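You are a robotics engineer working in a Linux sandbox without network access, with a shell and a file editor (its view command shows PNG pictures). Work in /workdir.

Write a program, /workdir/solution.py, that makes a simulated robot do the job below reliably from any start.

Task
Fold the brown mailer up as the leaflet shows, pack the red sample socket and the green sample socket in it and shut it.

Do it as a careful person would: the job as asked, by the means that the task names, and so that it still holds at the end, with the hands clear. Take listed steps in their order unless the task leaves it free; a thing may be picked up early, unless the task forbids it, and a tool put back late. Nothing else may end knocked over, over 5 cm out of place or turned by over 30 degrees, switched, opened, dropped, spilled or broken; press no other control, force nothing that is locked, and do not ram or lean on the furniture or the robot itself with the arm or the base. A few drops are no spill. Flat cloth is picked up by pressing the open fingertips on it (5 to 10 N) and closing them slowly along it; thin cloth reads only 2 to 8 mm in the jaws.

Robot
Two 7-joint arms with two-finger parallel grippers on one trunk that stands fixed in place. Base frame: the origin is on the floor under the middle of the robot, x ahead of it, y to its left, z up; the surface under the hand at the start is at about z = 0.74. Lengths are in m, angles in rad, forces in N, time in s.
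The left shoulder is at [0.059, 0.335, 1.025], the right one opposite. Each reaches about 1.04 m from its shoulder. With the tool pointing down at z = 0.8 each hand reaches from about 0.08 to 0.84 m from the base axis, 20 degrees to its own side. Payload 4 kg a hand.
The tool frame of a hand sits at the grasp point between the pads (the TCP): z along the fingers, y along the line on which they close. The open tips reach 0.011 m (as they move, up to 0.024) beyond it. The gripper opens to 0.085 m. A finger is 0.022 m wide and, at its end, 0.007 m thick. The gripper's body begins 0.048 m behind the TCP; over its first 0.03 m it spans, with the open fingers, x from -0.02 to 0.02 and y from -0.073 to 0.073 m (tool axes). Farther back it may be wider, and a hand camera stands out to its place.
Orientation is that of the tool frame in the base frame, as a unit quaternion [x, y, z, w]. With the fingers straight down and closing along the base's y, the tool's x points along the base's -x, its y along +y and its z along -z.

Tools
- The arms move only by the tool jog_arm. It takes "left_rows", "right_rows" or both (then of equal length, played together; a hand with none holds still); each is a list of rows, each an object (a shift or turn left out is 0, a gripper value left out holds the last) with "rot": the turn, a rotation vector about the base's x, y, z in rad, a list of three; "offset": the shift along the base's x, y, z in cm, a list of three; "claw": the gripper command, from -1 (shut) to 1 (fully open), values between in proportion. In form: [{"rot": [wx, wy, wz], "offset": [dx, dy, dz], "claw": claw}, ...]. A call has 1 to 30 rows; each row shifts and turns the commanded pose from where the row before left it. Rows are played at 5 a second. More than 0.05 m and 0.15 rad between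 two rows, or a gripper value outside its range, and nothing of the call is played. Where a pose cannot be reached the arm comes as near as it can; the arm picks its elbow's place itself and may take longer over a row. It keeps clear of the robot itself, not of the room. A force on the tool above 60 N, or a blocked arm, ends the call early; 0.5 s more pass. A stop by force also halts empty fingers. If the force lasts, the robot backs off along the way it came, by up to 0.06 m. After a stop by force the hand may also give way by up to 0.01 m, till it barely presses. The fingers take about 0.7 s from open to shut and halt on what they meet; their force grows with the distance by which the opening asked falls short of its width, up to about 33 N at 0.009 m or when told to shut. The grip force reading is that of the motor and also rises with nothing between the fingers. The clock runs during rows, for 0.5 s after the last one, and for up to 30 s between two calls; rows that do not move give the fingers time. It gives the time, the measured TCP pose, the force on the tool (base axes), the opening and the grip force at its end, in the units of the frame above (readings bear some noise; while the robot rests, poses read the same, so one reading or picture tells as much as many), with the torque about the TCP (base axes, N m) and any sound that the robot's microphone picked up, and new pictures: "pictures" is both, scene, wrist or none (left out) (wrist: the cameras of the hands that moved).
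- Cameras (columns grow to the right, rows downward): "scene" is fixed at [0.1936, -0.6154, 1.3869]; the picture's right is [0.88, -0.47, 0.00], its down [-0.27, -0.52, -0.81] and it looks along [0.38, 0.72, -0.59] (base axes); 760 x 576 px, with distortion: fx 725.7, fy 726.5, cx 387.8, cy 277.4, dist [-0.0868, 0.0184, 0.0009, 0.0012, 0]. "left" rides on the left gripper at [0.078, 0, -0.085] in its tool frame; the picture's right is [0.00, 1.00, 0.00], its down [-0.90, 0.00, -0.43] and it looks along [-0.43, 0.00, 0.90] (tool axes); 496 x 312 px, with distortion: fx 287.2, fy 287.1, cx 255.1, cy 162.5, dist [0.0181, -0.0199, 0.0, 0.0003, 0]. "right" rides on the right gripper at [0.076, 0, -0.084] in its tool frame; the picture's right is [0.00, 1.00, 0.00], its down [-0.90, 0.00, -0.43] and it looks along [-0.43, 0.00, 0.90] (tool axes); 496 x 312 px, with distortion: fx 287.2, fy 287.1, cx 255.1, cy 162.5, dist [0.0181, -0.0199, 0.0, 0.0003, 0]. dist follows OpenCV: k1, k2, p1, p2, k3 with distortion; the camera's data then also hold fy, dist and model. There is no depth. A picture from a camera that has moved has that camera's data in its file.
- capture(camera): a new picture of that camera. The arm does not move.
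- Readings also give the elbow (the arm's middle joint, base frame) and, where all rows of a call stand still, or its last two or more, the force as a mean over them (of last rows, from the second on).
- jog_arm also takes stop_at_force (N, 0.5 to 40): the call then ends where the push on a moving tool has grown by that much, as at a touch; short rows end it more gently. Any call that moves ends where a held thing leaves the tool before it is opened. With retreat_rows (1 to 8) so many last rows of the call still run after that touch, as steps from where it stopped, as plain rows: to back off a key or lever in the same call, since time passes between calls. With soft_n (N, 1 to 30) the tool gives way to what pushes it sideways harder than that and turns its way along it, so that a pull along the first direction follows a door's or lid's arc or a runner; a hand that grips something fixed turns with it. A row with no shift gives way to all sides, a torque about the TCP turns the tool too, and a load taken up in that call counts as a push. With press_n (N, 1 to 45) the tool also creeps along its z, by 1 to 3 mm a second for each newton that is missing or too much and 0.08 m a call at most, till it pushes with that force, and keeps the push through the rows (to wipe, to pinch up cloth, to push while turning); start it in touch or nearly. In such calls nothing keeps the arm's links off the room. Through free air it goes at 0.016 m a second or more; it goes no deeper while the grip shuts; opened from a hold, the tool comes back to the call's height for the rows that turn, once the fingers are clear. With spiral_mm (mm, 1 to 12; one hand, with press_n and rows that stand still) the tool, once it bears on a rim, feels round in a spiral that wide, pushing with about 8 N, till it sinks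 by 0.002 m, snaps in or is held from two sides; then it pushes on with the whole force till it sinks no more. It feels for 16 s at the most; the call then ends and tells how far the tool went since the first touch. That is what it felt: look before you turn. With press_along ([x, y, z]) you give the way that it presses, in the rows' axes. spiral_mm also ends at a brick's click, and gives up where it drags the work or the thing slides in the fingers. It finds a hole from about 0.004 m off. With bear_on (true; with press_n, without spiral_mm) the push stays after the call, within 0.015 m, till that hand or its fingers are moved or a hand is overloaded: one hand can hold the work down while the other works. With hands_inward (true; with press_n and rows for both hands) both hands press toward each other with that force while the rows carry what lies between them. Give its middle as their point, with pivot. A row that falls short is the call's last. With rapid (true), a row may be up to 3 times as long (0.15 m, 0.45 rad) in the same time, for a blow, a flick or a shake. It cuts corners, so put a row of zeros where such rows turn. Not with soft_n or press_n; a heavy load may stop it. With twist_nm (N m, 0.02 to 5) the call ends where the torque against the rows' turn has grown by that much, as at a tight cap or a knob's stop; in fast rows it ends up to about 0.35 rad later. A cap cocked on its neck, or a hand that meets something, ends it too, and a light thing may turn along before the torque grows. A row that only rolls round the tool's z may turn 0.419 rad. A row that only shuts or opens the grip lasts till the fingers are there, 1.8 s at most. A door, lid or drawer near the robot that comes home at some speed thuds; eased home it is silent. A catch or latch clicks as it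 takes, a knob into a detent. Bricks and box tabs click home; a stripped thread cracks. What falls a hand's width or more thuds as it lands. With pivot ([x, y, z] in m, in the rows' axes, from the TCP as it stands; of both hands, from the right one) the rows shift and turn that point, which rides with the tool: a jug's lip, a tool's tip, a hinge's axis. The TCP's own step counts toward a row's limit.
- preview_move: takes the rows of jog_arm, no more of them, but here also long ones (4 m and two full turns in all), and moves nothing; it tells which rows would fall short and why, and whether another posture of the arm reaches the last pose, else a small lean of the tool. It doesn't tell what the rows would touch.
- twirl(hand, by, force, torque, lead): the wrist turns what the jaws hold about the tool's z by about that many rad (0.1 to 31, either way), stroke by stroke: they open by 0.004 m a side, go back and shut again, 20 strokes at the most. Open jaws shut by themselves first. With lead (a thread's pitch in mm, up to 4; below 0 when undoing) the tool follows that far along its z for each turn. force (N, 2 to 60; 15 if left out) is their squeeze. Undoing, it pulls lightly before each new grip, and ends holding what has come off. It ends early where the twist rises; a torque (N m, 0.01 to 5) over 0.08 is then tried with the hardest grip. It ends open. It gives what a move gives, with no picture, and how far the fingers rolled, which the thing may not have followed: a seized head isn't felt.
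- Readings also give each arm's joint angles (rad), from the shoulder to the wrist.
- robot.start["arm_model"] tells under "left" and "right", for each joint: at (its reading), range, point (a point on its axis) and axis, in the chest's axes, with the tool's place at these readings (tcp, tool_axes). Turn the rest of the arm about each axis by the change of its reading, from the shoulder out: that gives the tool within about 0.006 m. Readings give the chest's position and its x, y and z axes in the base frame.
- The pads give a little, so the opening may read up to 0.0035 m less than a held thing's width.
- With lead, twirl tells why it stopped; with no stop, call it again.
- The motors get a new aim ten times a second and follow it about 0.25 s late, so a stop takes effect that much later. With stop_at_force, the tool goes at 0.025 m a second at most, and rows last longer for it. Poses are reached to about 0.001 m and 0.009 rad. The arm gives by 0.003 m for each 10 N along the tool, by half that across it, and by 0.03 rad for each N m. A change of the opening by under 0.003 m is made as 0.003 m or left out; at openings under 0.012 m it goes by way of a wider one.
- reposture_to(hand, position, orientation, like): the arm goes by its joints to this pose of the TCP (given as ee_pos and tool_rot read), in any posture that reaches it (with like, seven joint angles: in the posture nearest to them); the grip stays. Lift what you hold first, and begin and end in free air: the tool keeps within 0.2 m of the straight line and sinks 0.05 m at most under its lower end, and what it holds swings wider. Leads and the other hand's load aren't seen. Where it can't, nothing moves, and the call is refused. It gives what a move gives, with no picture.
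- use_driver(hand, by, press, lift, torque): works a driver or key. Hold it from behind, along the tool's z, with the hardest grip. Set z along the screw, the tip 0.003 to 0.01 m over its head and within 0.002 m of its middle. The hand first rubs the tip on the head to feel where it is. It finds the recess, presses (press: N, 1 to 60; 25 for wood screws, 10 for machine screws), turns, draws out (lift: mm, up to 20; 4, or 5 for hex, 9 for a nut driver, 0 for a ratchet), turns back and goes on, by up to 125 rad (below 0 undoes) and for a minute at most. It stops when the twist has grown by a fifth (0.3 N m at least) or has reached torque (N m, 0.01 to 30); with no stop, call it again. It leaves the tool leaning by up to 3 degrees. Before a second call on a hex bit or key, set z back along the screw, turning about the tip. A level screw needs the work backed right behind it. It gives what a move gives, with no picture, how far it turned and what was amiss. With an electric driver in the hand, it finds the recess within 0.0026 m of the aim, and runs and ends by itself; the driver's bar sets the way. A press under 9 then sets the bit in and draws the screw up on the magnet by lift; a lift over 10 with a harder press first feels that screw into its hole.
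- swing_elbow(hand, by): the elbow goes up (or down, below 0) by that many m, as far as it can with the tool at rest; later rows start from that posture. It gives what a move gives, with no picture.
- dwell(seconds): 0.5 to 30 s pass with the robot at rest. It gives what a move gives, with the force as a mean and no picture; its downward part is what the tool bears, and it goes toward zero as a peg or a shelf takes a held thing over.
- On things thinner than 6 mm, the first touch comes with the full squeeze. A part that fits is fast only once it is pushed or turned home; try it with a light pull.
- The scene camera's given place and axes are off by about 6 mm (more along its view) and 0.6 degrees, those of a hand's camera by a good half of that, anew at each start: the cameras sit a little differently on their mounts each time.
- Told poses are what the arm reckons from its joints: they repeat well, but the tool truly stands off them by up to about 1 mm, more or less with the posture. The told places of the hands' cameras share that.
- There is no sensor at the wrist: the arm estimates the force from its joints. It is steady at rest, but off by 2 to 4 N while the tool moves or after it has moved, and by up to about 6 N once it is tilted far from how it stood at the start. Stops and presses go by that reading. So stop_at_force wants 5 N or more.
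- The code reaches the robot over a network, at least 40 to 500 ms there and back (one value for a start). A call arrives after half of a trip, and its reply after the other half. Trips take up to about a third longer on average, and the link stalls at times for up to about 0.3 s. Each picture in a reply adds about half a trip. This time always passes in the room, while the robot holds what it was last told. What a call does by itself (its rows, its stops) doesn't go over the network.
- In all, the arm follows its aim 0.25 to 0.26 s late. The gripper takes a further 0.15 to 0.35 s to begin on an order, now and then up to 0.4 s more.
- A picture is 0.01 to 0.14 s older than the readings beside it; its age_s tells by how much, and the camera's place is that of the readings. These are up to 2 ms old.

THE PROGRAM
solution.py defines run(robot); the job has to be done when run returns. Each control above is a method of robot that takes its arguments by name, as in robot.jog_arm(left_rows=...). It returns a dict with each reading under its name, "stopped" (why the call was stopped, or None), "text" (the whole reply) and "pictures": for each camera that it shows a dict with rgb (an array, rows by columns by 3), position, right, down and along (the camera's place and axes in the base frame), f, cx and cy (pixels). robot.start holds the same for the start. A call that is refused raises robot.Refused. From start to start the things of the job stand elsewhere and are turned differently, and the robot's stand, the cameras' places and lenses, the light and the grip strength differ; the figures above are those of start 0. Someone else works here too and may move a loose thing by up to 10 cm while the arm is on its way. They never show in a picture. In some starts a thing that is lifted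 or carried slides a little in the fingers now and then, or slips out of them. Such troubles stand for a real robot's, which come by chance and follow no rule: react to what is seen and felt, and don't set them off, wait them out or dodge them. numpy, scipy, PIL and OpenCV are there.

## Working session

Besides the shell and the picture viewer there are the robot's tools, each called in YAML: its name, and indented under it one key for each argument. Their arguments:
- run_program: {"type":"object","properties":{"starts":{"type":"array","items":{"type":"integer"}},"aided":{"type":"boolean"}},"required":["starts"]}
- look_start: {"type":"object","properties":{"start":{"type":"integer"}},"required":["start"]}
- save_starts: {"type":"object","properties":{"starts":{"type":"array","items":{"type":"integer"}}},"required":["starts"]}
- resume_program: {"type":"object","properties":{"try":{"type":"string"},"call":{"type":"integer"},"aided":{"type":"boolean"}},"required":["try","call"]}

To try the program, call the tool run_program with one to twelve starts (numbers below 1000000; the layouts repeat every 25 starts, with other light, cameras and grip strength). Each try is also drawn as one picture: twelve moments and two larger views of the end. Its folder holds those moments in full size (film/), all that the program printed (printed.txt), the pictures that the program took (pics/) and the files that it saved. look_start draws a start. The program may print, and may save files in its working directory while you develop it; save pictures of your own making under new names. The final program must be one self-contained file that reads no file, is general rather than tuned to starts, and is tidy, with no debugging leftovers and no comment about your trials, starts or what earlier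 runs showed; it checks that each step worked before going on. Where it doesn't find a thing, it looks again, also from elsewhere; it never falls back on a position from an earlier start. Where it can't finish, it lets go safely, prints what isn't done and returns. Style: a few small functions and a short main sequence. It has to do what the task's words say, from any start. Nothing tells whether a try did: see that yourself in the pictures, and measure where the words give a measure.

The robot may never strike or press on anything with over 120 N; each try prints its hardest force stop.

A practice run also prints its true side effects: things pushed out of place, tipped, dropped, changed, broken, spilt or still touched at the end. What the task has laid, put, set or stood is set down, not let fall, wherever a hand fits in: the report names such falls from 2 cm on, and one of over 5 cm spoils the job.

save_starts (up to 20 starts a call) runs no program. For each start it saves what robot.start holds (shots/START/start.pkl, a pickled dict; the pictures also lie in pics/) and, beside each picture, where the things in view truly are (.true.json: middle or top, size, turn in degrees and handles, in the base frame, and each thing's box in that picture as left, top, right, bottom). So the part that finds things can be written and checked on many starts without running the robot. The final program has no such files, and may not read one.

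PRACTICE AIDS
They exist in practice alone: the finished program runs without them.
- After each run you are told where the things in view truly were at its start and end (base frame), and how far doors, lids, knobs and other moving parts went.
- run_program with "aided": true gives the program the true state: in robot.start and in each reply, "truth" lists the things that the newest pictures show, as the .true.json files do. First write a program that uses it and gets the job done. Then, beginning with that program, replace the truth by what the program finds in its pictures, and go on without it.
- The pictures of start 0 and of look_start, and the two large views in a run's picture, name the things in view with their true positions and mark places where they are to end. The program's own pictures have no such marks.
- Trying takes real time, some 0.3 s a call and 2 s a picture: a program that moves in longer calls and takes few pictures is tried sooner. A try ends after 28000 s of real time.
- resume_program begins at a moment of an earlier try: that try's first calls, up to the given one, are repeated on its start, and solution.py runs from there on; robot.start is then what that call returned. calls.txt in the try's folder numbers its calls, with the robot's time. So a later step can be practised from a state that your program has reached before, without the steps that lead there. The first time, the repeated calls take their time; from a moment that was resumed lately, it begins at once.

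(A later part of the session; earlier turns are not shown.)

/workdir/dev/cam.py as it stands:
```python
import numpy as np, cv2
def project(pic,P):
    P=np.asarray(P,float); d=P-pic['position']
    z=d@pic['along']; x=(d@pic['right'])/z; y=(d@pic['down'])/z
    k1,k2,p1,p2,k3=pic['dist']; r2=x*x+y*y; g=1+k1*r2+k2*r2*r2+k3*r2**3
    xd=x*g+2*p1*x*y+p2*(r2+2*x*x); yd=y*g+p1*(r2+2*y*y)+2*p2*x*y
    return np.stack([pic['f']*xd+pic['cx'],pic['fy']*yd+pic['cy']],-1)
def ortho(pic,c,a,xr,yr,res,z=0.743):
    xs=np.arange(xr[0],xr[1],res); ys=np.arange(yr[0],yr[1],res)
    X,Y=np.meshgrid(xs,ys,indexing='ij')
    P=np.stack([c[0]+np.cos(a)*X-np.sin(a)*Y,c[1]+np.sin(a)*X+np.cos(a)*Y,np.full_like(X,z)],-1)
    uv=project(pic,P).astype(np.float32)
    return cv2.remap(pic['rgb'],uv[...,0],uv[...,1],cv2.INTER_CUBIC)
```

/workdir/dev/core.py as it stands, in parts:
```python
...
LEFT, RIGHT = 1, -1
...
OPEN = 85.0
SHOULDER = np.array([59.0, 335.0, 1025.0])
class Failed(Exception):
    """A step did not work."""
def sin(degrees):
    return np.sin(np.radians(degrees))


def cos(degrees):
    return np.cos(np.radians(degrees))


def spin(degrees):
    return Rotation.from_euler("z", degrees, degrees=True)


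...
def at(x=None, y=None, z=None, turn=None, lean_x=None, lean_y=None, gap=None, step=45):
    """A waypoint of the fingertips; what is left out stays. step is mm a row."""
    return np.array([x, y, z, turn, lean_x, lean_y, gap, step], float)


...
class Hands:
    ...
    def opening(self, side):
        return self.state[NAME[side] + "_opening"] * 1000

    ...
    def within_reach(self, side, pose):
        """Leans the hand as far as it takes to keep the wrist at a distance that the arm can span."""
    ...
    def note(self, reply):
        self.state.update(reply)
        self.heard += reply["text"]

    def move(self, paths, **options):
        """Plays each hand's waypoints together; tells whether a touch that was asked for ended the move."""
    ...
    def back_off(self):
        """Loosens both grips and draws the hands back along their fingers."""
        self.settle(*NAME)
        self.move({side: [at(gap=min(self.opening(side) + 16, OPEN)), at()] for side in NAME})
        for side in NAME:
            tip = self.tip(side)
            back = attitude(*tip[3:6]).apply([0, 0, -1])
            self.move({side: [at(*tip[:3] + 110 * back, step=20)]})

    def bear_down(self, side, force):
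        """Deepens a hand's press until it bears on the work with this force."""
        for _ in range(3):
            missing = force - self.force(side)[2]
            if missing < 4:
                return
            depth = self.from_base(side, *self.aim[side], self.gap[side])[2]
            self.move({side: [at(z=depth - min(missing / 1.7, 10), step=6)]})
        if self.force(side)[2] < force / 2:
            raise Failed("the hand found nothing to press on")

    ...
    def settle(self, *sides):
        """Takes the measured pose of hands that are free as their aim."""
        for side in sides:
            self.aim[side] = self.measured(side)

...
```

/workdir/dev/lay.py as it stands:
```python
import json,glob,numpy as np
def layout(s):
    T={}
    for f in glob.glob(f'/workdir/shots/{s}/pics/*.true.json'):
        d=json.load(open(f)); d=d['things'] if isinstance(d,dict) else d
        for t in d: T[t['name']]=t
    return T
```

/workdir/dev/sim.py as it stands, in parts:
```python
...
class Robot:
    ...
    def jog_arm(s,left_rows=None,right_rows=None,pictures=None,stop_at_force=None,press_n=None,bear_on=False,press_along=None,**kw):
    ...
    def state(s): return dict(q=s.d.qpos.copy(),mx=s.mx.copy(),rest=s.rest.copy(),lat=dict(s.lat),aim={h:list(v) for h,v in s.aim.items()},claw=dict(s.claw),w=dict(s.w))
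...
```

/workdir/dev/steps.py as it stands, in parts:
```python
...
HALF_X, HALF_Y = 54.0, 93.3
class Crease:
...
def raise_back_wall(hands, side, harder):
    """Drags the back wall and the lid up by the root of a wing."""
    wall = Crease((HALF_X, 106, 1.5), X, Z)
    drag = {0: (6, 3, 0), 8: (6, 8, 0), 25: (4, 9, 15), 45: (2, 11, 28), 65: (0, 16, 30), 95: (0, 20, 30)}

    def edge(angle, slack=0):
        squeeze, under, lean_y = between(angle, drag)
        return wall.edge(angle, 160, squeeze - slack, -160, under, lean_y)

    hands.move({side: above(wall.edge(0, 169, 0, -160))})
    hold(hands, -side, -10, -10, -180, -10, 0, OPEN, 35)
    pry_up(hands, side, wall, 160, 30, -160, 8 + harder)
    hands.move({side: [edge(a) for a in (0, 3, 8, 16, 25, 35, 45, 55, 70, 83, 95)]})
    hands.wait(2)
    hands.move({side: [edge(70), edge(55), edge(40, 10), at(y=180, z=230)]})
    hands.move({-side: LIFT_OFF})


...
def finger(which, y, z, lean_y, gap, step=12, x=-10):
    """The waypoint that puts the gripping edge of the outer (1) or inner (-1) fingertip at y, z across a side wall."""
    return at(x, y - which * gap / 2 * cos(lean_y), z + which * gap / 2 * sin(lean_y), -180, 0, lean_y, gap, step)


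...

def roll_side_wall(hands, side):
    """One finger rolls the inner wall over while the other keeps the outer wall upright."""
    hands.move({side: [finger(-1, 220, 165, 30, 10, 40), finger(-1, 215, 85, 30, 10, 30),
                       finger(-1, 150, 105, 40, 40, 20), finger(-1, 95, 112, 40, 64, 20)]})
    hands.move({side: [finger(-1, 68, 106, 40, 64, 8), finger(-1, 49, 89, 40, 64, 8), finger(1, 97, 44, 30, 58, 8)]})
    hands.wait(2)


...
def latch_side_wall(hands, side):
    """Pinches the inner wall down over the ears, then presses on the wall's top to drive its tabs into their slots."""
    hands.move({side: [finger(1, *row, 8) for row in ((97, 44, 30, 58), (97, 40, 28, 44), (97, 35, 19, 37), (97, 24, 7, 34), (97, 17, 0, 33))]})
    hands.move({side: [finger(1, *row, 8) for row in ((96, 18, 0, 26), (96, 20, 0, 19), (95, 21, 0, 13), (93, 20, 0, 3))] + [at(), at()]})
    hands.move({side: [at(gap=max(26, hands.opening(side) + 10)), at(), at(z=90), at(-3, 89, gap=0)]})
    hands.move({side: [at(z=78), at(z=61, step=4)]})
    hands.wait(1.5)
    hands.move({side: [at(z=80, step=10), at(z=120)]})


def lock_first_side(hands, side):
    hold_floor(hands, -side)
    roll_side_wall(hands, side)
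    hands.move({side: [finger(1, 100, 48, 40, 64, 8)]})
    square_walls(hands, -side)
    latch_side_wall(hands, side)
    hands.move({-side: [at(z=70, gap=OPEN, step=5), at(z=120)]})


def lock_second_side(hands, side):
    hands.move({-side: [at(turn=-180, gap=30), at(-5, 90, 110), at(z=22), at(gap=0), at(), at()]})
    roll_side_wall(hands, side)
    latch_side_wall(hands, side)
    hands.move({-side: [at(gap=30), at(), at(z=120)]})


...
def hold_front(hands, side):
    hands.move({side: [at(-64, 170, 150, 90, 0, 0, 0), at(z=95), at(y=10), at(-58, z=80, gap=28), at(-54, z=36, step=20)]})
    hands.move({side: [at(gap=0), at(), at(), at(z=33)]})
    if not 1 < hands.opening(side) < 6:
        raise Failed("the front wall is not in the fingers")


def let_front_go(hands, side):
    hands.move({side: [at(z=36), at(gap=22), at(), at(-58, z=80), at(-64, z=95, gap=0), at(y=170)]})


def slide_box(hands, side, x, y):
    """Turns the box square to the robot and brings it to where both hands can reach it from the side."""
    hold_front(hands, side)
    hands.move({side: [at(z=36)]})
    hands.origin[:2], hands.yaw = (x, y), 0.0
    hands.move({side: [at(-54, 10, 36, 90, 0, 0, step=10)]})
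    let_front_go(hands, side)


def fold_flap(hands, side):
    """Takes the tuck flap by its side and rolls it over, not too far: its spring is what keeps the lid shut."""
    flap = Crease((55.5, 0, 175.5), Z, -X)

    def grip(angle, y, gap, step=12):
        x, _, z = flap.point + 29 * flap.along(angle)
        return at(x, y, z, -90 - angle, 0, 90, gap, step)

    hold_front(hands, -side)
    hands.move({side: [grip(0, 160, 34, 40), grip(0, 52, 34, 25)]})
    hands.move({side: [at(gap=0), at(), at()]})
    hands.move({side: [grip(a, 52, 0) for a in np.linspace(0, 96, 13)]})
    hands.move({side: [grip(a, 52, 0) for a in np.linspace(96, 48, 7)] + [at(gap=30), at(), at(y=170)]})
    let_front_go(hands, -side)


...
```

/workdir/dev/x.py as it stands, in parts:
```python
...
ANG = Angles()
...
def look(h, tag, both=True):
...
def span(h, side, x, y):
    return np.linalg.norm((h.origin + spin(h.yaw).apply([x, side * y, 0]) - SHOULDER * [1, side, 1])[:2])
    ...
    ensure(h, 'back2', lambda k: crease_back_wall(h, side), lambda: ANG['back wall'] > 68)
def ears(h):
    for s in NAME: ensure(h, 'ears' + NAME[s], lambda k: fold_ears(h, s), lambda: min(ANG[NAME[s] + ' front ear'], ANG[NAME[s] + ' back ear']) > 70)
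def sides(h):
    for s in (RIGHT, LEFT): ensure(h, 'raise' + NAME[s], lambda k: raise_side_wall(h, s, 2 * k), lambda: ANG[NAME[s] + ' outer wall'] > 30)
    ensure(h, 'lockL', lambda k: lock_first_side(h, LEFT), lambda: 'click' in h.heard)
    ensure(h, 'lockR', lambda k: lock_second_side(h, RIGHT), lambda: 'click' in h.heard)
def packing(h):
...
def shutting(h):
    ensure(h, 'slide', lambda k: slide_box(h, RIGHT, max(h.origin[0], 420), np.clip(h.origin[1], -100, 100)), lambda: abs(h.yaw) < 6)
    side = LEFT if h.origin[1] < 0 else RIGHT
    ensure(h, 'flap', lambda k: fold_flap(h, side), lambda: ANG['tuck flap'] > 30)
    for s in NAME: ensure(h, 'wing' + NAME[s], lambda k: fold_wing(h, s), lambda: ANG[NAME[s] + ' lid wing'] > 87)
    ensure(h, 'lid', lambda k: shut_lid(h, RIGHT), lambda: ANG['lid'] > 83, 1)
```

```bash
cd /workdir && python3 - <<'E'
s=open('/workdir/dev/core.py').read()
s=s.replace('''    def bear_down(''','''    def grip(self, side, gap):
        """Opens or shuts the fingers where they are and tells their opening once they have stopped."""
        self.gap[side] = gap
        for _ in range(3):
            before = self.opening(side)
            self.note(self.robot.jog_arm(**{NAME[side] + "_rows": [{"claw": gap / OPEN * 2 - 1}]}))
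            if self.state["stopped"]:
                self.settle(*NAME)
            if self.opening(side) > gap - 4 and (before < gap or self.opening(side) < before - 2):
                break
        return self.opening(side)

    def bear_down(''')
s=s.replace('''        self.move({side: [at(gap=min(self.opening(side) + 16, OPEN)), at()] for side in NAME})
        for side in NAME:
''','''        for side in NAME:
            self.grip(side, min(self.opening(side) + 16, OPEN))
        for side in NAME:
''')
open('/workdir/dev/core.py','w').write(s)

s=open('/workdir/dev/steps.py').read()
s=s.replace("-160, 8 + harder)","-160, 10 + harder)")
s=s.replace('''def roll_side_wall(hands, side):
    """One finger rolls the inner wall over while the other keeps the outer wall upright."""
    hands.move({side: [finger(-1, 220, 165, 30, 10, 40), finger(-1, 215, 85, 30, 10, 30),
                       finger(-1, 150, 105, 40, 40, 20), finger(-1, 95, 112, 40, 64, 20)]})
''','''def roll_side_wall(hands, side, slant):
    """One finger rolls the inner wall over while the other keeps the outer wall upright."""
    y, z = HALF_Y + 143 * cos(slant + 3), 143 * sin(slant + 3)
    hands.move({side: [finger(-1, y + 25, 165, 25, 10, 40), finger(-1, y + 25, z - 20, 25, 10, 30), finger(-1, y - 10, z - 15, 30, 15, 20),
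                       finger(-1, 150, 105, 40, 40, 20), finger(-1, 95, 112, 40, 64, 20)]})
''')
s=s.replace('''    hands.move({side: [at(gap=max(26, hands.opening(side) + 10)), at(), at(z=90), at(-3, 89, gap=0)]})
    hands.move({side: [at(z=78), at(z=61, step=4)]})
''','''    hands.grip(side, max(28, hands.opening(side) + 12))
    hands.move({side: [at(z=45, step=10), at(z=100), at(-3, 89)]})
    hands.grip(side, 0)
    hands.move({side: [at(z=80), at(z=61, step=4)]})
''')
s=s.replace("def lock_first_side(hands, side):","def lock_first_side(hands, side, slant):").replace("def lock_second_side(hands, side):","def lock_second_side(hands, side, slant):").replace("    roll_side_wall(hands, side)\n","    roll_side_wall(hands, side, slant)\n")
s=s.replace("hands.move({-side: [at(z=70, gap=OPEN, step=5), at(z=120)]})","hands.move({-side: [at(z=68, step=5)]})\n    hands.grip(-side, OPEN)\n    hands.move({-side: [at(z=120)]})")
s=s.replace('''at(z=22), at(gap=0), at(), at()]})
''','''at(z=22)]})
    hands.grip(-side, 0)
''')
s=s.replace("hands.move({-side: [at(gap=30), at(), at(z=120)]})","hands.grip(-side, 30)\n    hands.move({-side: [at(z=120)]})")
s=s.replace('''    hands.move({side: [at(gap=0), at(), at(), at(z=33)]})
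    if not 1 < hands.opening(side) < 6:
        raise Failed("the front wall is not in the fingers")
''','''    if not 1 < hands.grip(side, 0) < 6:
        raise Failed("the front wall is not in the fingers")
    hands.move({side: [at(z=33)]})
''')
s=s.replace("hands.move({side: [at(z=36), at(gap=22), at(), at(-58, z=80), at(-64, z=95, gap=0), at(y=170)]})",
"hands.move({side: [at(z=36)]})\n    hands.grip(side, 28)\n    hands.move({side: [at(-58, z=80), at(-64, z=100), at(y=170, gap=0)]})")
s=s.replace('''def slide_box(hands, side, x, y):
    """Turns the box square to the robot and brings it to where both hands can reach it from the side."""''','''def best_place(hands, sockets):
    """The nearest place for the half-folded mailer where both arms can lean beside it and no socket is in the way."""
    start = np.array([hands.origin[0], hands.yaw])

    def blocked(x, yaw):
        offsets = np.abs(spin(-yaw).apply(np.array(sockets) - [x, *hands.origin[1:]]))[:, :2]
        return np.linalg.norm(np.maximum(offsets - [55, 240], 0), axis=1).min() < 52

    def cost(place):
        wrists = [(side, [place[0], *hands.origin[1:]] + spin(place[1]).apply([x, side * y, 285]))
                  for side in NAME for x, y in ((0, 370), (-63, 252))]
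        cramped = sum(max(0, 300 - np.linalg.norm(wrist - SHOULDER * [1, side, 1])) for side, wrist in wrists)
        return cramped + 2 * max(0, abs(place[1] - hands.origin[1] / 15) - 8) + np.abs(place - start) @ [0.05, 0.2]

    places = [start + (x, yaw) for x in range(0, 141, 10) for yaw in range(-36, 37, 3)]
    places = [place for place in places if not any(blocked(*start + (place - start) * part) for part in (0.5, 0.75, 1))]
    x, yaw = min([start] + places, key=lambda place: cost(place) + 10 * np.any(place != start))
    return x, hands.origin[1], yaw


def slide_box(hands, side, x, y, yaw):
    """Takes the mailer by its front wall and slides it to another place."""''')
s=s.replace("hands.origin[:2], hands.yaw = (x, y), 0.0","hands.origin[:2], hands.yaw = (x, y), yaw")
s=s.replace('''    hands.move({side: [at(gap=0), at(), at()]})
    hands.move({side: [grip(a, 52, 0) for a in np.linspace(0, 96, 13)]})
    hands.move({side: [grip(a, 52, 0) for a in np.linspace(96, 48, 7)] + [at(gap=30), at(), at(y=170)]})
''','''    hands.grip(side, 0)
    hands.move({side: [grip(a, 52, 0) for a in np.linspace(0, 96, 13)]})
    hands.move({side: [grip(a, 52, 0) for a in np.linspace(96, 48, 7)]})
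    hands.grip(side, 30)
    hands.move({side: [at(y=170)]})
''')
open('/workdir/dev/steps.py','w').write(s)

s=open('/workdir/dev/x.py').read()
s=s.replace('''def ears(h):
''','''def ears(h):
    place = best_place(h, [np.array(ANG[c + ' sample socket']['centre']) * 1000 for c in ('red', 'green')])
    if place != (*h.origin[:2], h.yaw): slide_box(h, max(NAME, key=lambda s: span(h, s, -54, 10)), *place); look(h, 'placed')
''')
s=s.replace("lock_first_side(h, LEFT)","lock_first_side(h, LEFT, 39)").replace("lock_second_side(h, RIGHT)","lock_second_side(h, RIGHT, 35)").replace("np.clip(h.origin[1], -100, 100))","np.clip(h.origin[1], -100, 100), 0)")
open('/workdir/dev/x.py','w').write(s)
E
python3 - <<'E'
import sys; sys.path.insert(0,'/workdir/dev')
from lay import *
exec(open('/workdir/dev/core.py').read()); exec(open('/workdir/dev/steps.py').read())
class H(Hands):
    def __init__(s,o,y): s.origin=np.array([o[0],o[1],740.]); s.yaw=y
keys={'ear0':(84,134,46,-180,3,42,0),'ear1':(48,134,45,-180,-8,42,0),'ear2':(24,62,8,-180,-16,35,0),'ear3':(-85,124,38,-180,5,10,0),'ear4':(-19,62,6,-180,10,38,0),'raise':(-3,90,145,-180,0,40,85),'raise0':(-3,175,90,-180,0,35,85),'roll0':(-10,215,85,-180,0,30,10),'roll1':(-10,119,92,-180,0,40,64)}
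def cost(o,y):
    h=H(o,y); out={}
    for sd in NAME:
        for k,p in keys.items():
            p=np.array(p,float); q=h.within_reach(sd,p); out[NAME[sd][0]+k]=np.linalg.norm(q[4:6]-p[4:6])
    return {k:int(v) for k,v in out.items() if v>1}
for s in range(25):
    T=layout(s); m=T['brown mailer']; o=np.array(m['centre'][:2])*1000; y=(m['yaw']+180)%180-90
    if s==18: o[0]+=24
    p=best_place(H(o,y),[np.array(T[k+' sample socket']['centre'])*1000 for k in('red','green')])
    print(s,o,y,'->',np.array(p) if p!=(*o,y) else '',cost(p[:2],p[2]),end=' ; ')
E
```

```text
0 [390.  28.] 1.0 -> [430.  28.   4.] {} ; 1 [349.  32.] -7.0 -> [419.  32.  -4.] {} ; 2 [396.  13.] -11.0 -> [426.  13.  -5.] {} ; 3 [367. 206.] 22.0 -> [447. 206.  10.] {} ; 4 [327.  96.] -4.0 -> [347.  96.   2.] {'lear2': 8, 'lear3': 3} ; 5 [395.  37.] 4.0 -> [405.  37.  -2.] {} ; 6 [465.  51.] 4.0 ->  {} ; 7 [419. -62.] -12.0 -> [449. -62.  -6.] {} ; 8 [507.  11.] 0.0 ->  {} ; 9 [451. 112.] -15.0 -> [451. 112.   0.] {} ; 10 [467. -87.] 2.0 ->  {} ; 11 [325.  25.] 11.0 -> [415.  25.  -1.] {} ; 12 [447.  80.] -8.0 ->  {} ; 13 [484. -17.] -30.0 -> [484. -17.  -9.] {} ; 14 [432.  62.] -28.0 -> [432.  62.  -4.] {} ; 15 [436.  19.] -15.0 -> [436.  19.  -6.] {} ; 16 [449. -38.] -4.0 ->  {} ; 17 [404. -44.] -10.0 -> [424. -44.  -1.] {} ; 18 [327.  88.] -11.0 -> [367.  88.   1.] {'lear2': 4} ; 19 [415.  22.] 4.0 -> [435.  22.   4.] {} ; 20 [399.  31.] 0.0 -> [419.  31.   0.] {} ; 21 [488. -19.] 14.0 -> [488. -19.   5.] {} ; 22 [336.  31.] -16.0 -> [416.  31.  -4.] {} ; 23 [493. -79.] 15.0 -> [493. -79.   3.] {} ; 24 [410.  29.] 24.0 -> [430.  29.   3.] {} ; 
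```

```bash
cd /workdir && sed -n 6,20p dev/sim.py && cat > /tmp/v.py <<'E'
import pickle,sys,cv2,numpy as np
run,tags=sys.argv[1],sys.argv[2].split(',')
D=pickle.load(open(f'/workdir/runs/{run}/data.pkl','rb'))
rows=[np.hstack([v[2]['rgb'][:,:,::-1] for v in sorted(next(d for d in D if d['tag']==t)['views'],key=lambda v:(-v[0],v[1]))]) for t in tags]
im=np.vstack(rows); cv2.imwrite('/workdir/v/a.png',cv2.resize(im,None,fx=.8,fy=.8,interpolation=cv2.INTER_AREA))
E
python3 /tmp/v.py 037_start8 flat,back2,earsright,raiseleft,green,wingright
```

```text
def prism(name,pts,t=1.5):
    return f'<mesh name="{name}" vertex="'+' '.join(f'{x/1e3} {y/1e3} {z/1e3}' for x,y in pts for z in(-t,t))+'"/>'
def rect(x0,x1,y0,y1): return [(x0,y0),(x1,y0),(x1,y1),(x0,y1)]
P={}  # name: parent, hinge point, axis, outline, hinge length
P['front wall']=('base',(-54,0),(0,1,0),rect(-123,-54,-90,90),180)
P['back wall']=('base',(54,0),(0,-1,0),rect(54,123,-90,90),180)
P['lid']=('back wall',(123,0),(0,-1,0),rect(123,228,-82,82),164)
P['tuck flap']=('lid',(228,0),(0,-1,0),[(228,-77.5),(270,-77.5),(284,-71.6),(290,-57.5),(290,57.5),(284,71.6),(270,77.5),(228,77.5)],155)
for n,s in(('left',1),('right',-1)):
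    for e,k in(('front',-1),('back',1)):
        P[f'{n} {e} ear']=(e+' wall',(k*90,s*90),(s,0,0),[(k*x,s*y) for x,y in[(57.5,90),(120.5,90),(119,114),(105,139.5),(57.5,139.5)]],63)
    P[n+' lid wing']=('lid',(175,s*82),(s,0,0),[(x,s*y) for x,y in[(126,82),(127,91),(137,114),(152,132),(170,142),(200,142),(221,83)]],95)
    P[n+' outer wall']=('base',(0,s*93.3),(s,0,0),rect(-55,55,s*93.3,s*162.3),108)
    P[n+' wall top']=(n+' outer wall',(0,s*162.3),(s,0,0),rect(-51,51,s*162.3,s*169.1),102)
    P[n+' inner wall']=(n+' wall top',(0,s*169.1),(s,0,0),rect(-49,49,s*169.1,s*236.5),98)
```

View /workdir/v/a.png

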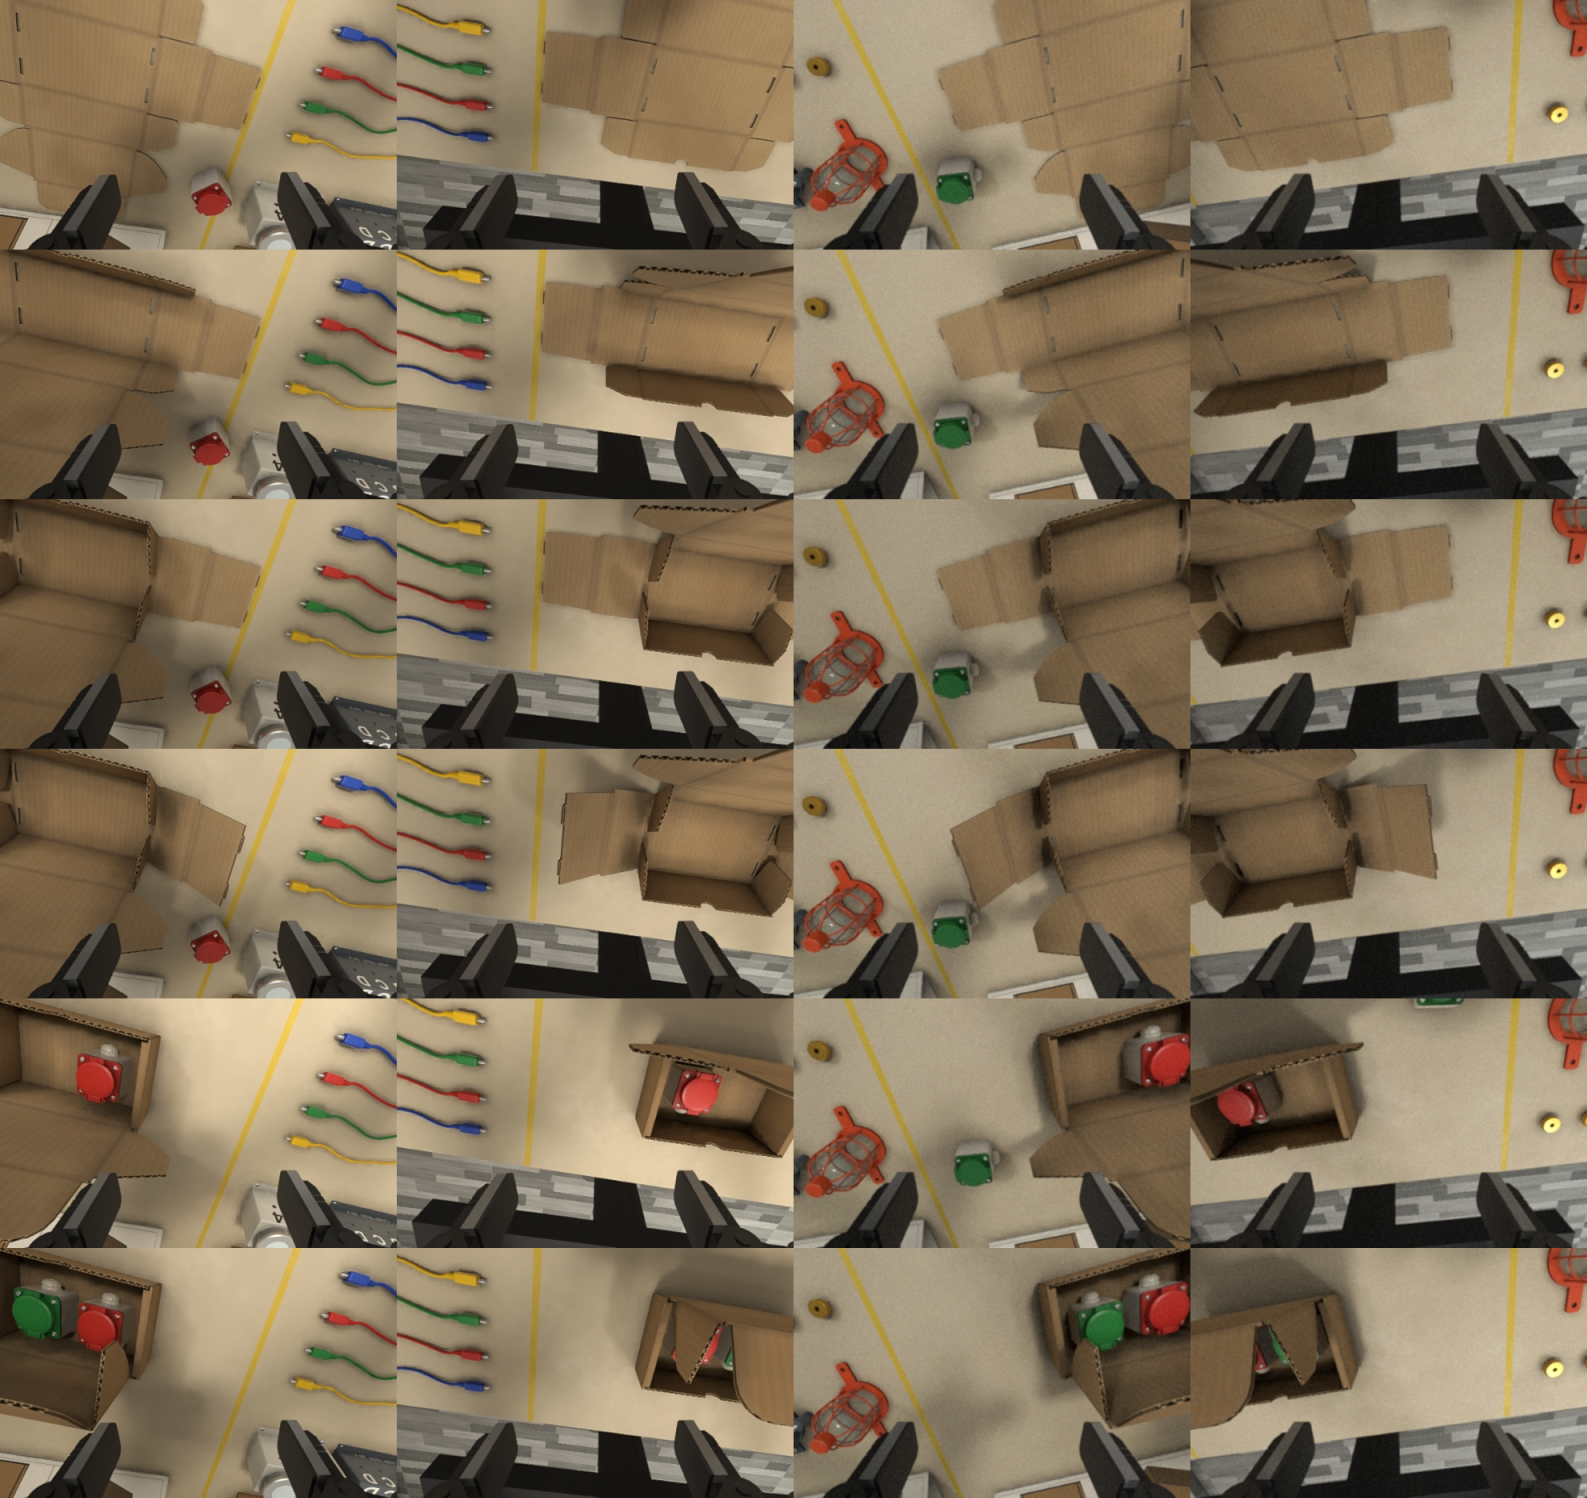

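```bash
cd /workdir && sed -n "/LOOK red/,/RETRY green/p" runs/037_start8/log.txt | cut -c1-150 | head -9; python3 - <<'E'
import pickle,cv2,numpy as np
D=pickle.load(open('/workdir/runs/037_start8/data.pkl','rb'))
print([(d['tag'],d['angles']['green sample socket']['centre'],d['angles']['green sample socket']['yaw']) for d in D if 'green' in d['tag']])
rows=[]
for run,t in (('037_start8','earsright'),('037_start14','earsright'),('037_start18','lockL'),('037_start23','front')):
    D=pickle.load(open(f'/workdir/runs/{run}/data.pkl','rb')); r=[]
    for v in sorted(next(d for d in D if d['tag']==t)['views'],key=lambda v:(-v[0],v[1])):
        a=cv2.GaussianBlur(v[2]['rgb'].astype(np.float32),(0,0),.8)+2
        r.append(cv2.applyColorMap(np.clip((np.log(a[...,0]/a[...,2])+.1)/1.3*255,0,255).astype(np.uint8),cv2.COLORMAP_TURBO))
    rows.append(np.hstack(r))
cv2.imwrite('/workdir/v/a.png',cv2.resize(np.vstack(rows),None,fx=.8,fy=.8,interpolation=cv2.INTER_AREA))
E
```

```text
LOOK red [510.   6. 740.] 2.0 Lfe=90 Linner=92 Louter=90 Lwalltop=87 Rfe=90 Rinner=88 Router=90 Rwalltop=91
#185  t=503 r(111,254,131) F(-2,-2,1) j72,56 M(0,0,1|0,0) 
#187  t=505 r(110,254,130) F(-2,-1,0) j72,56 M(0,0,1|0,0) 
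#189  t=508 r(110,252,41) F(-6,-2,17) j61,54 M(0,0,1|0,0) 
#190  t=510 r(111,253,34) F(-1,-0,5) j61,53 o41.2 M(0,0,1|0,0) 
#192  t=513 r(109,254,125) F(-2,1,-1) j72,56 M(0,0,1|0,0) 
#192  t=513 r(109,254,125) F(-2,1,-1) j72,56 M(0,0,1|0,0) 
#193  t=519 r(2,36,46) F(-0,1,-0) j50,109 M(0,0,1|0,0) 
#194  t=520 r(3,36,30) F(-1,1,2) j48,108 M(0,0,1|0,0) 
[('socket green', [0.629, -0.244, 0.768], 173.0), ('socket green', [0.629, -0.244, 0.768], 173.0), ('green', [0.618, -0.211, 0.768], 173.0), ('socket green', [0.618, -0.211, 0.768], 173.0), ('socket green', [0.618, -0.211, 0.768], 173.0), ('green', [0.515, -0.03, 0.771], -88.0)]
```

View /workdir/v/a.png

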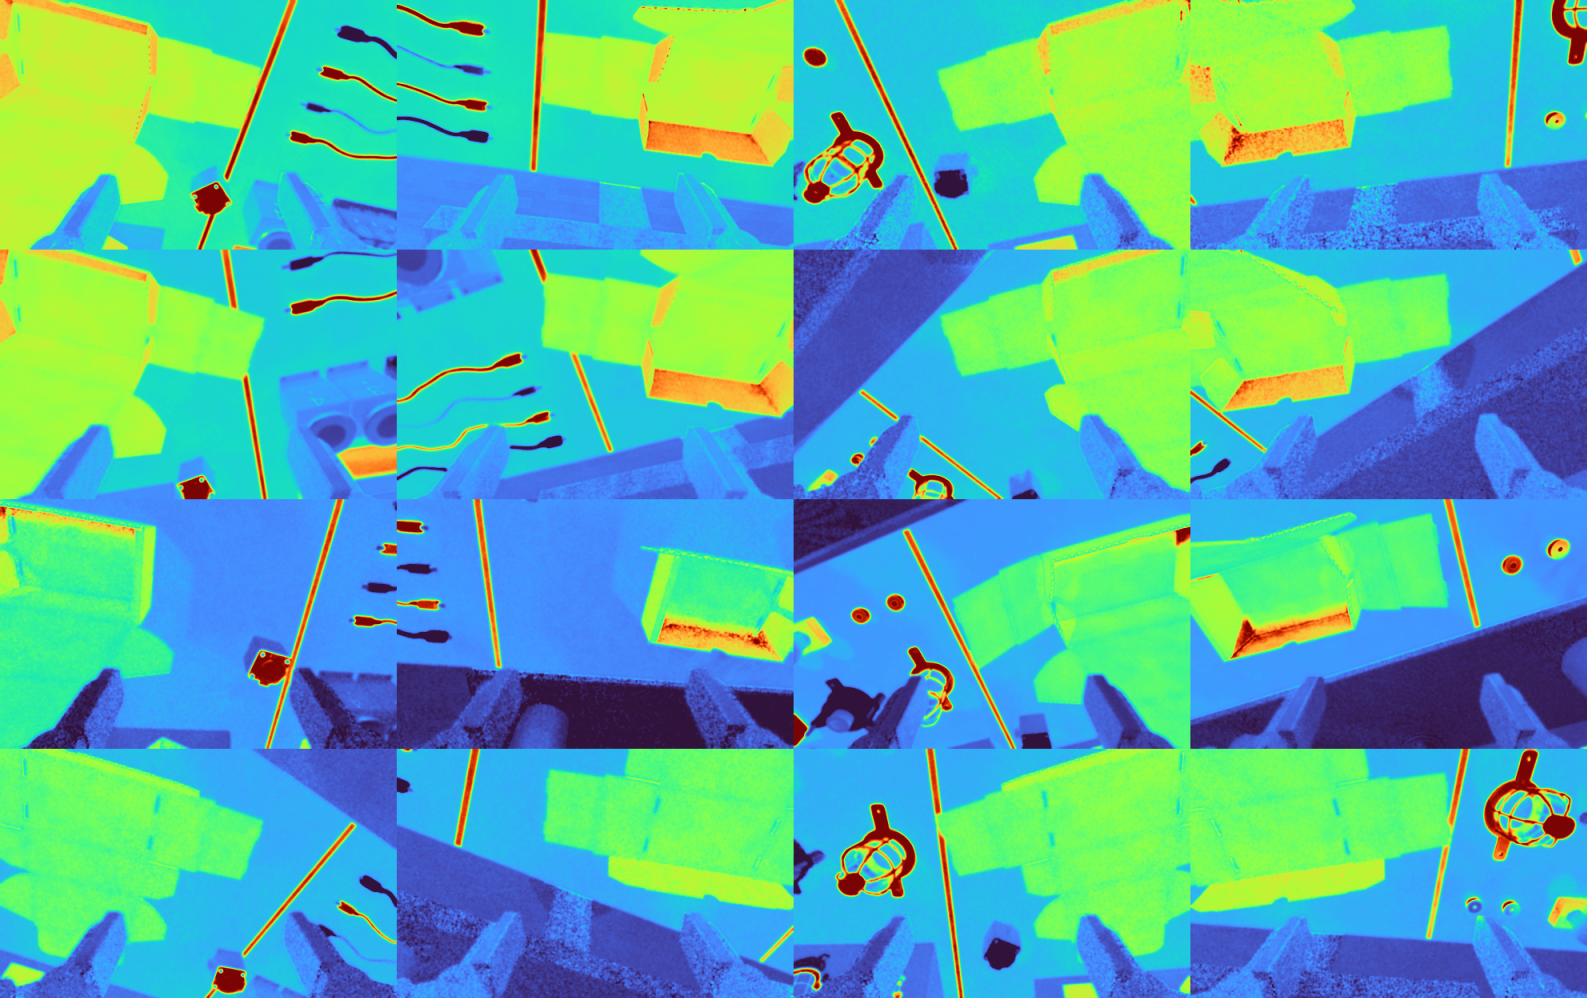

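```bash
cd /workdir
python3 - <<'E'
import pickle,cv2,numpy as np,sys
sys.path.insert(0,'dev')
from cam import *
D=pickle.load(open('/workdir/runs/037_start8/data.pkl','rb'))
r=[];o=[]
for d in D:
    if d['tag'].startswith('socket'):
        p=d['views'][0][2]; t=d['angles'][d['tag'][7:]+' sample socket']
        r.append(p['rgb'][:,:,::-1])
        for z in (0.790,):
            im=ortho(p,t['centre'],np.radians(t['yaw']+90),(-.055,.055),(-.055,.055),0.00025,z)[:,:,::-1].copy()
            for k in range(-50,51,10): cv2.line(im,(220+k*4,0),(220+k*4,8+8*(k==0)),(0,255,255),1); cv2.line(im,(0,220+k*4),(8+8*(k==0),220+k*4),(0,255,255),1)
            o.append(im)
a=np.hstack(r[::2]); b=np.hstack(o[::2]); b=np.pad(b,((0,0),(0,a.shape[1]-b.shape[1]),(0,0)))
cv2.imwrite('v/a.png',np.vstack([a,b]))
E
```

```text
(no output)
```

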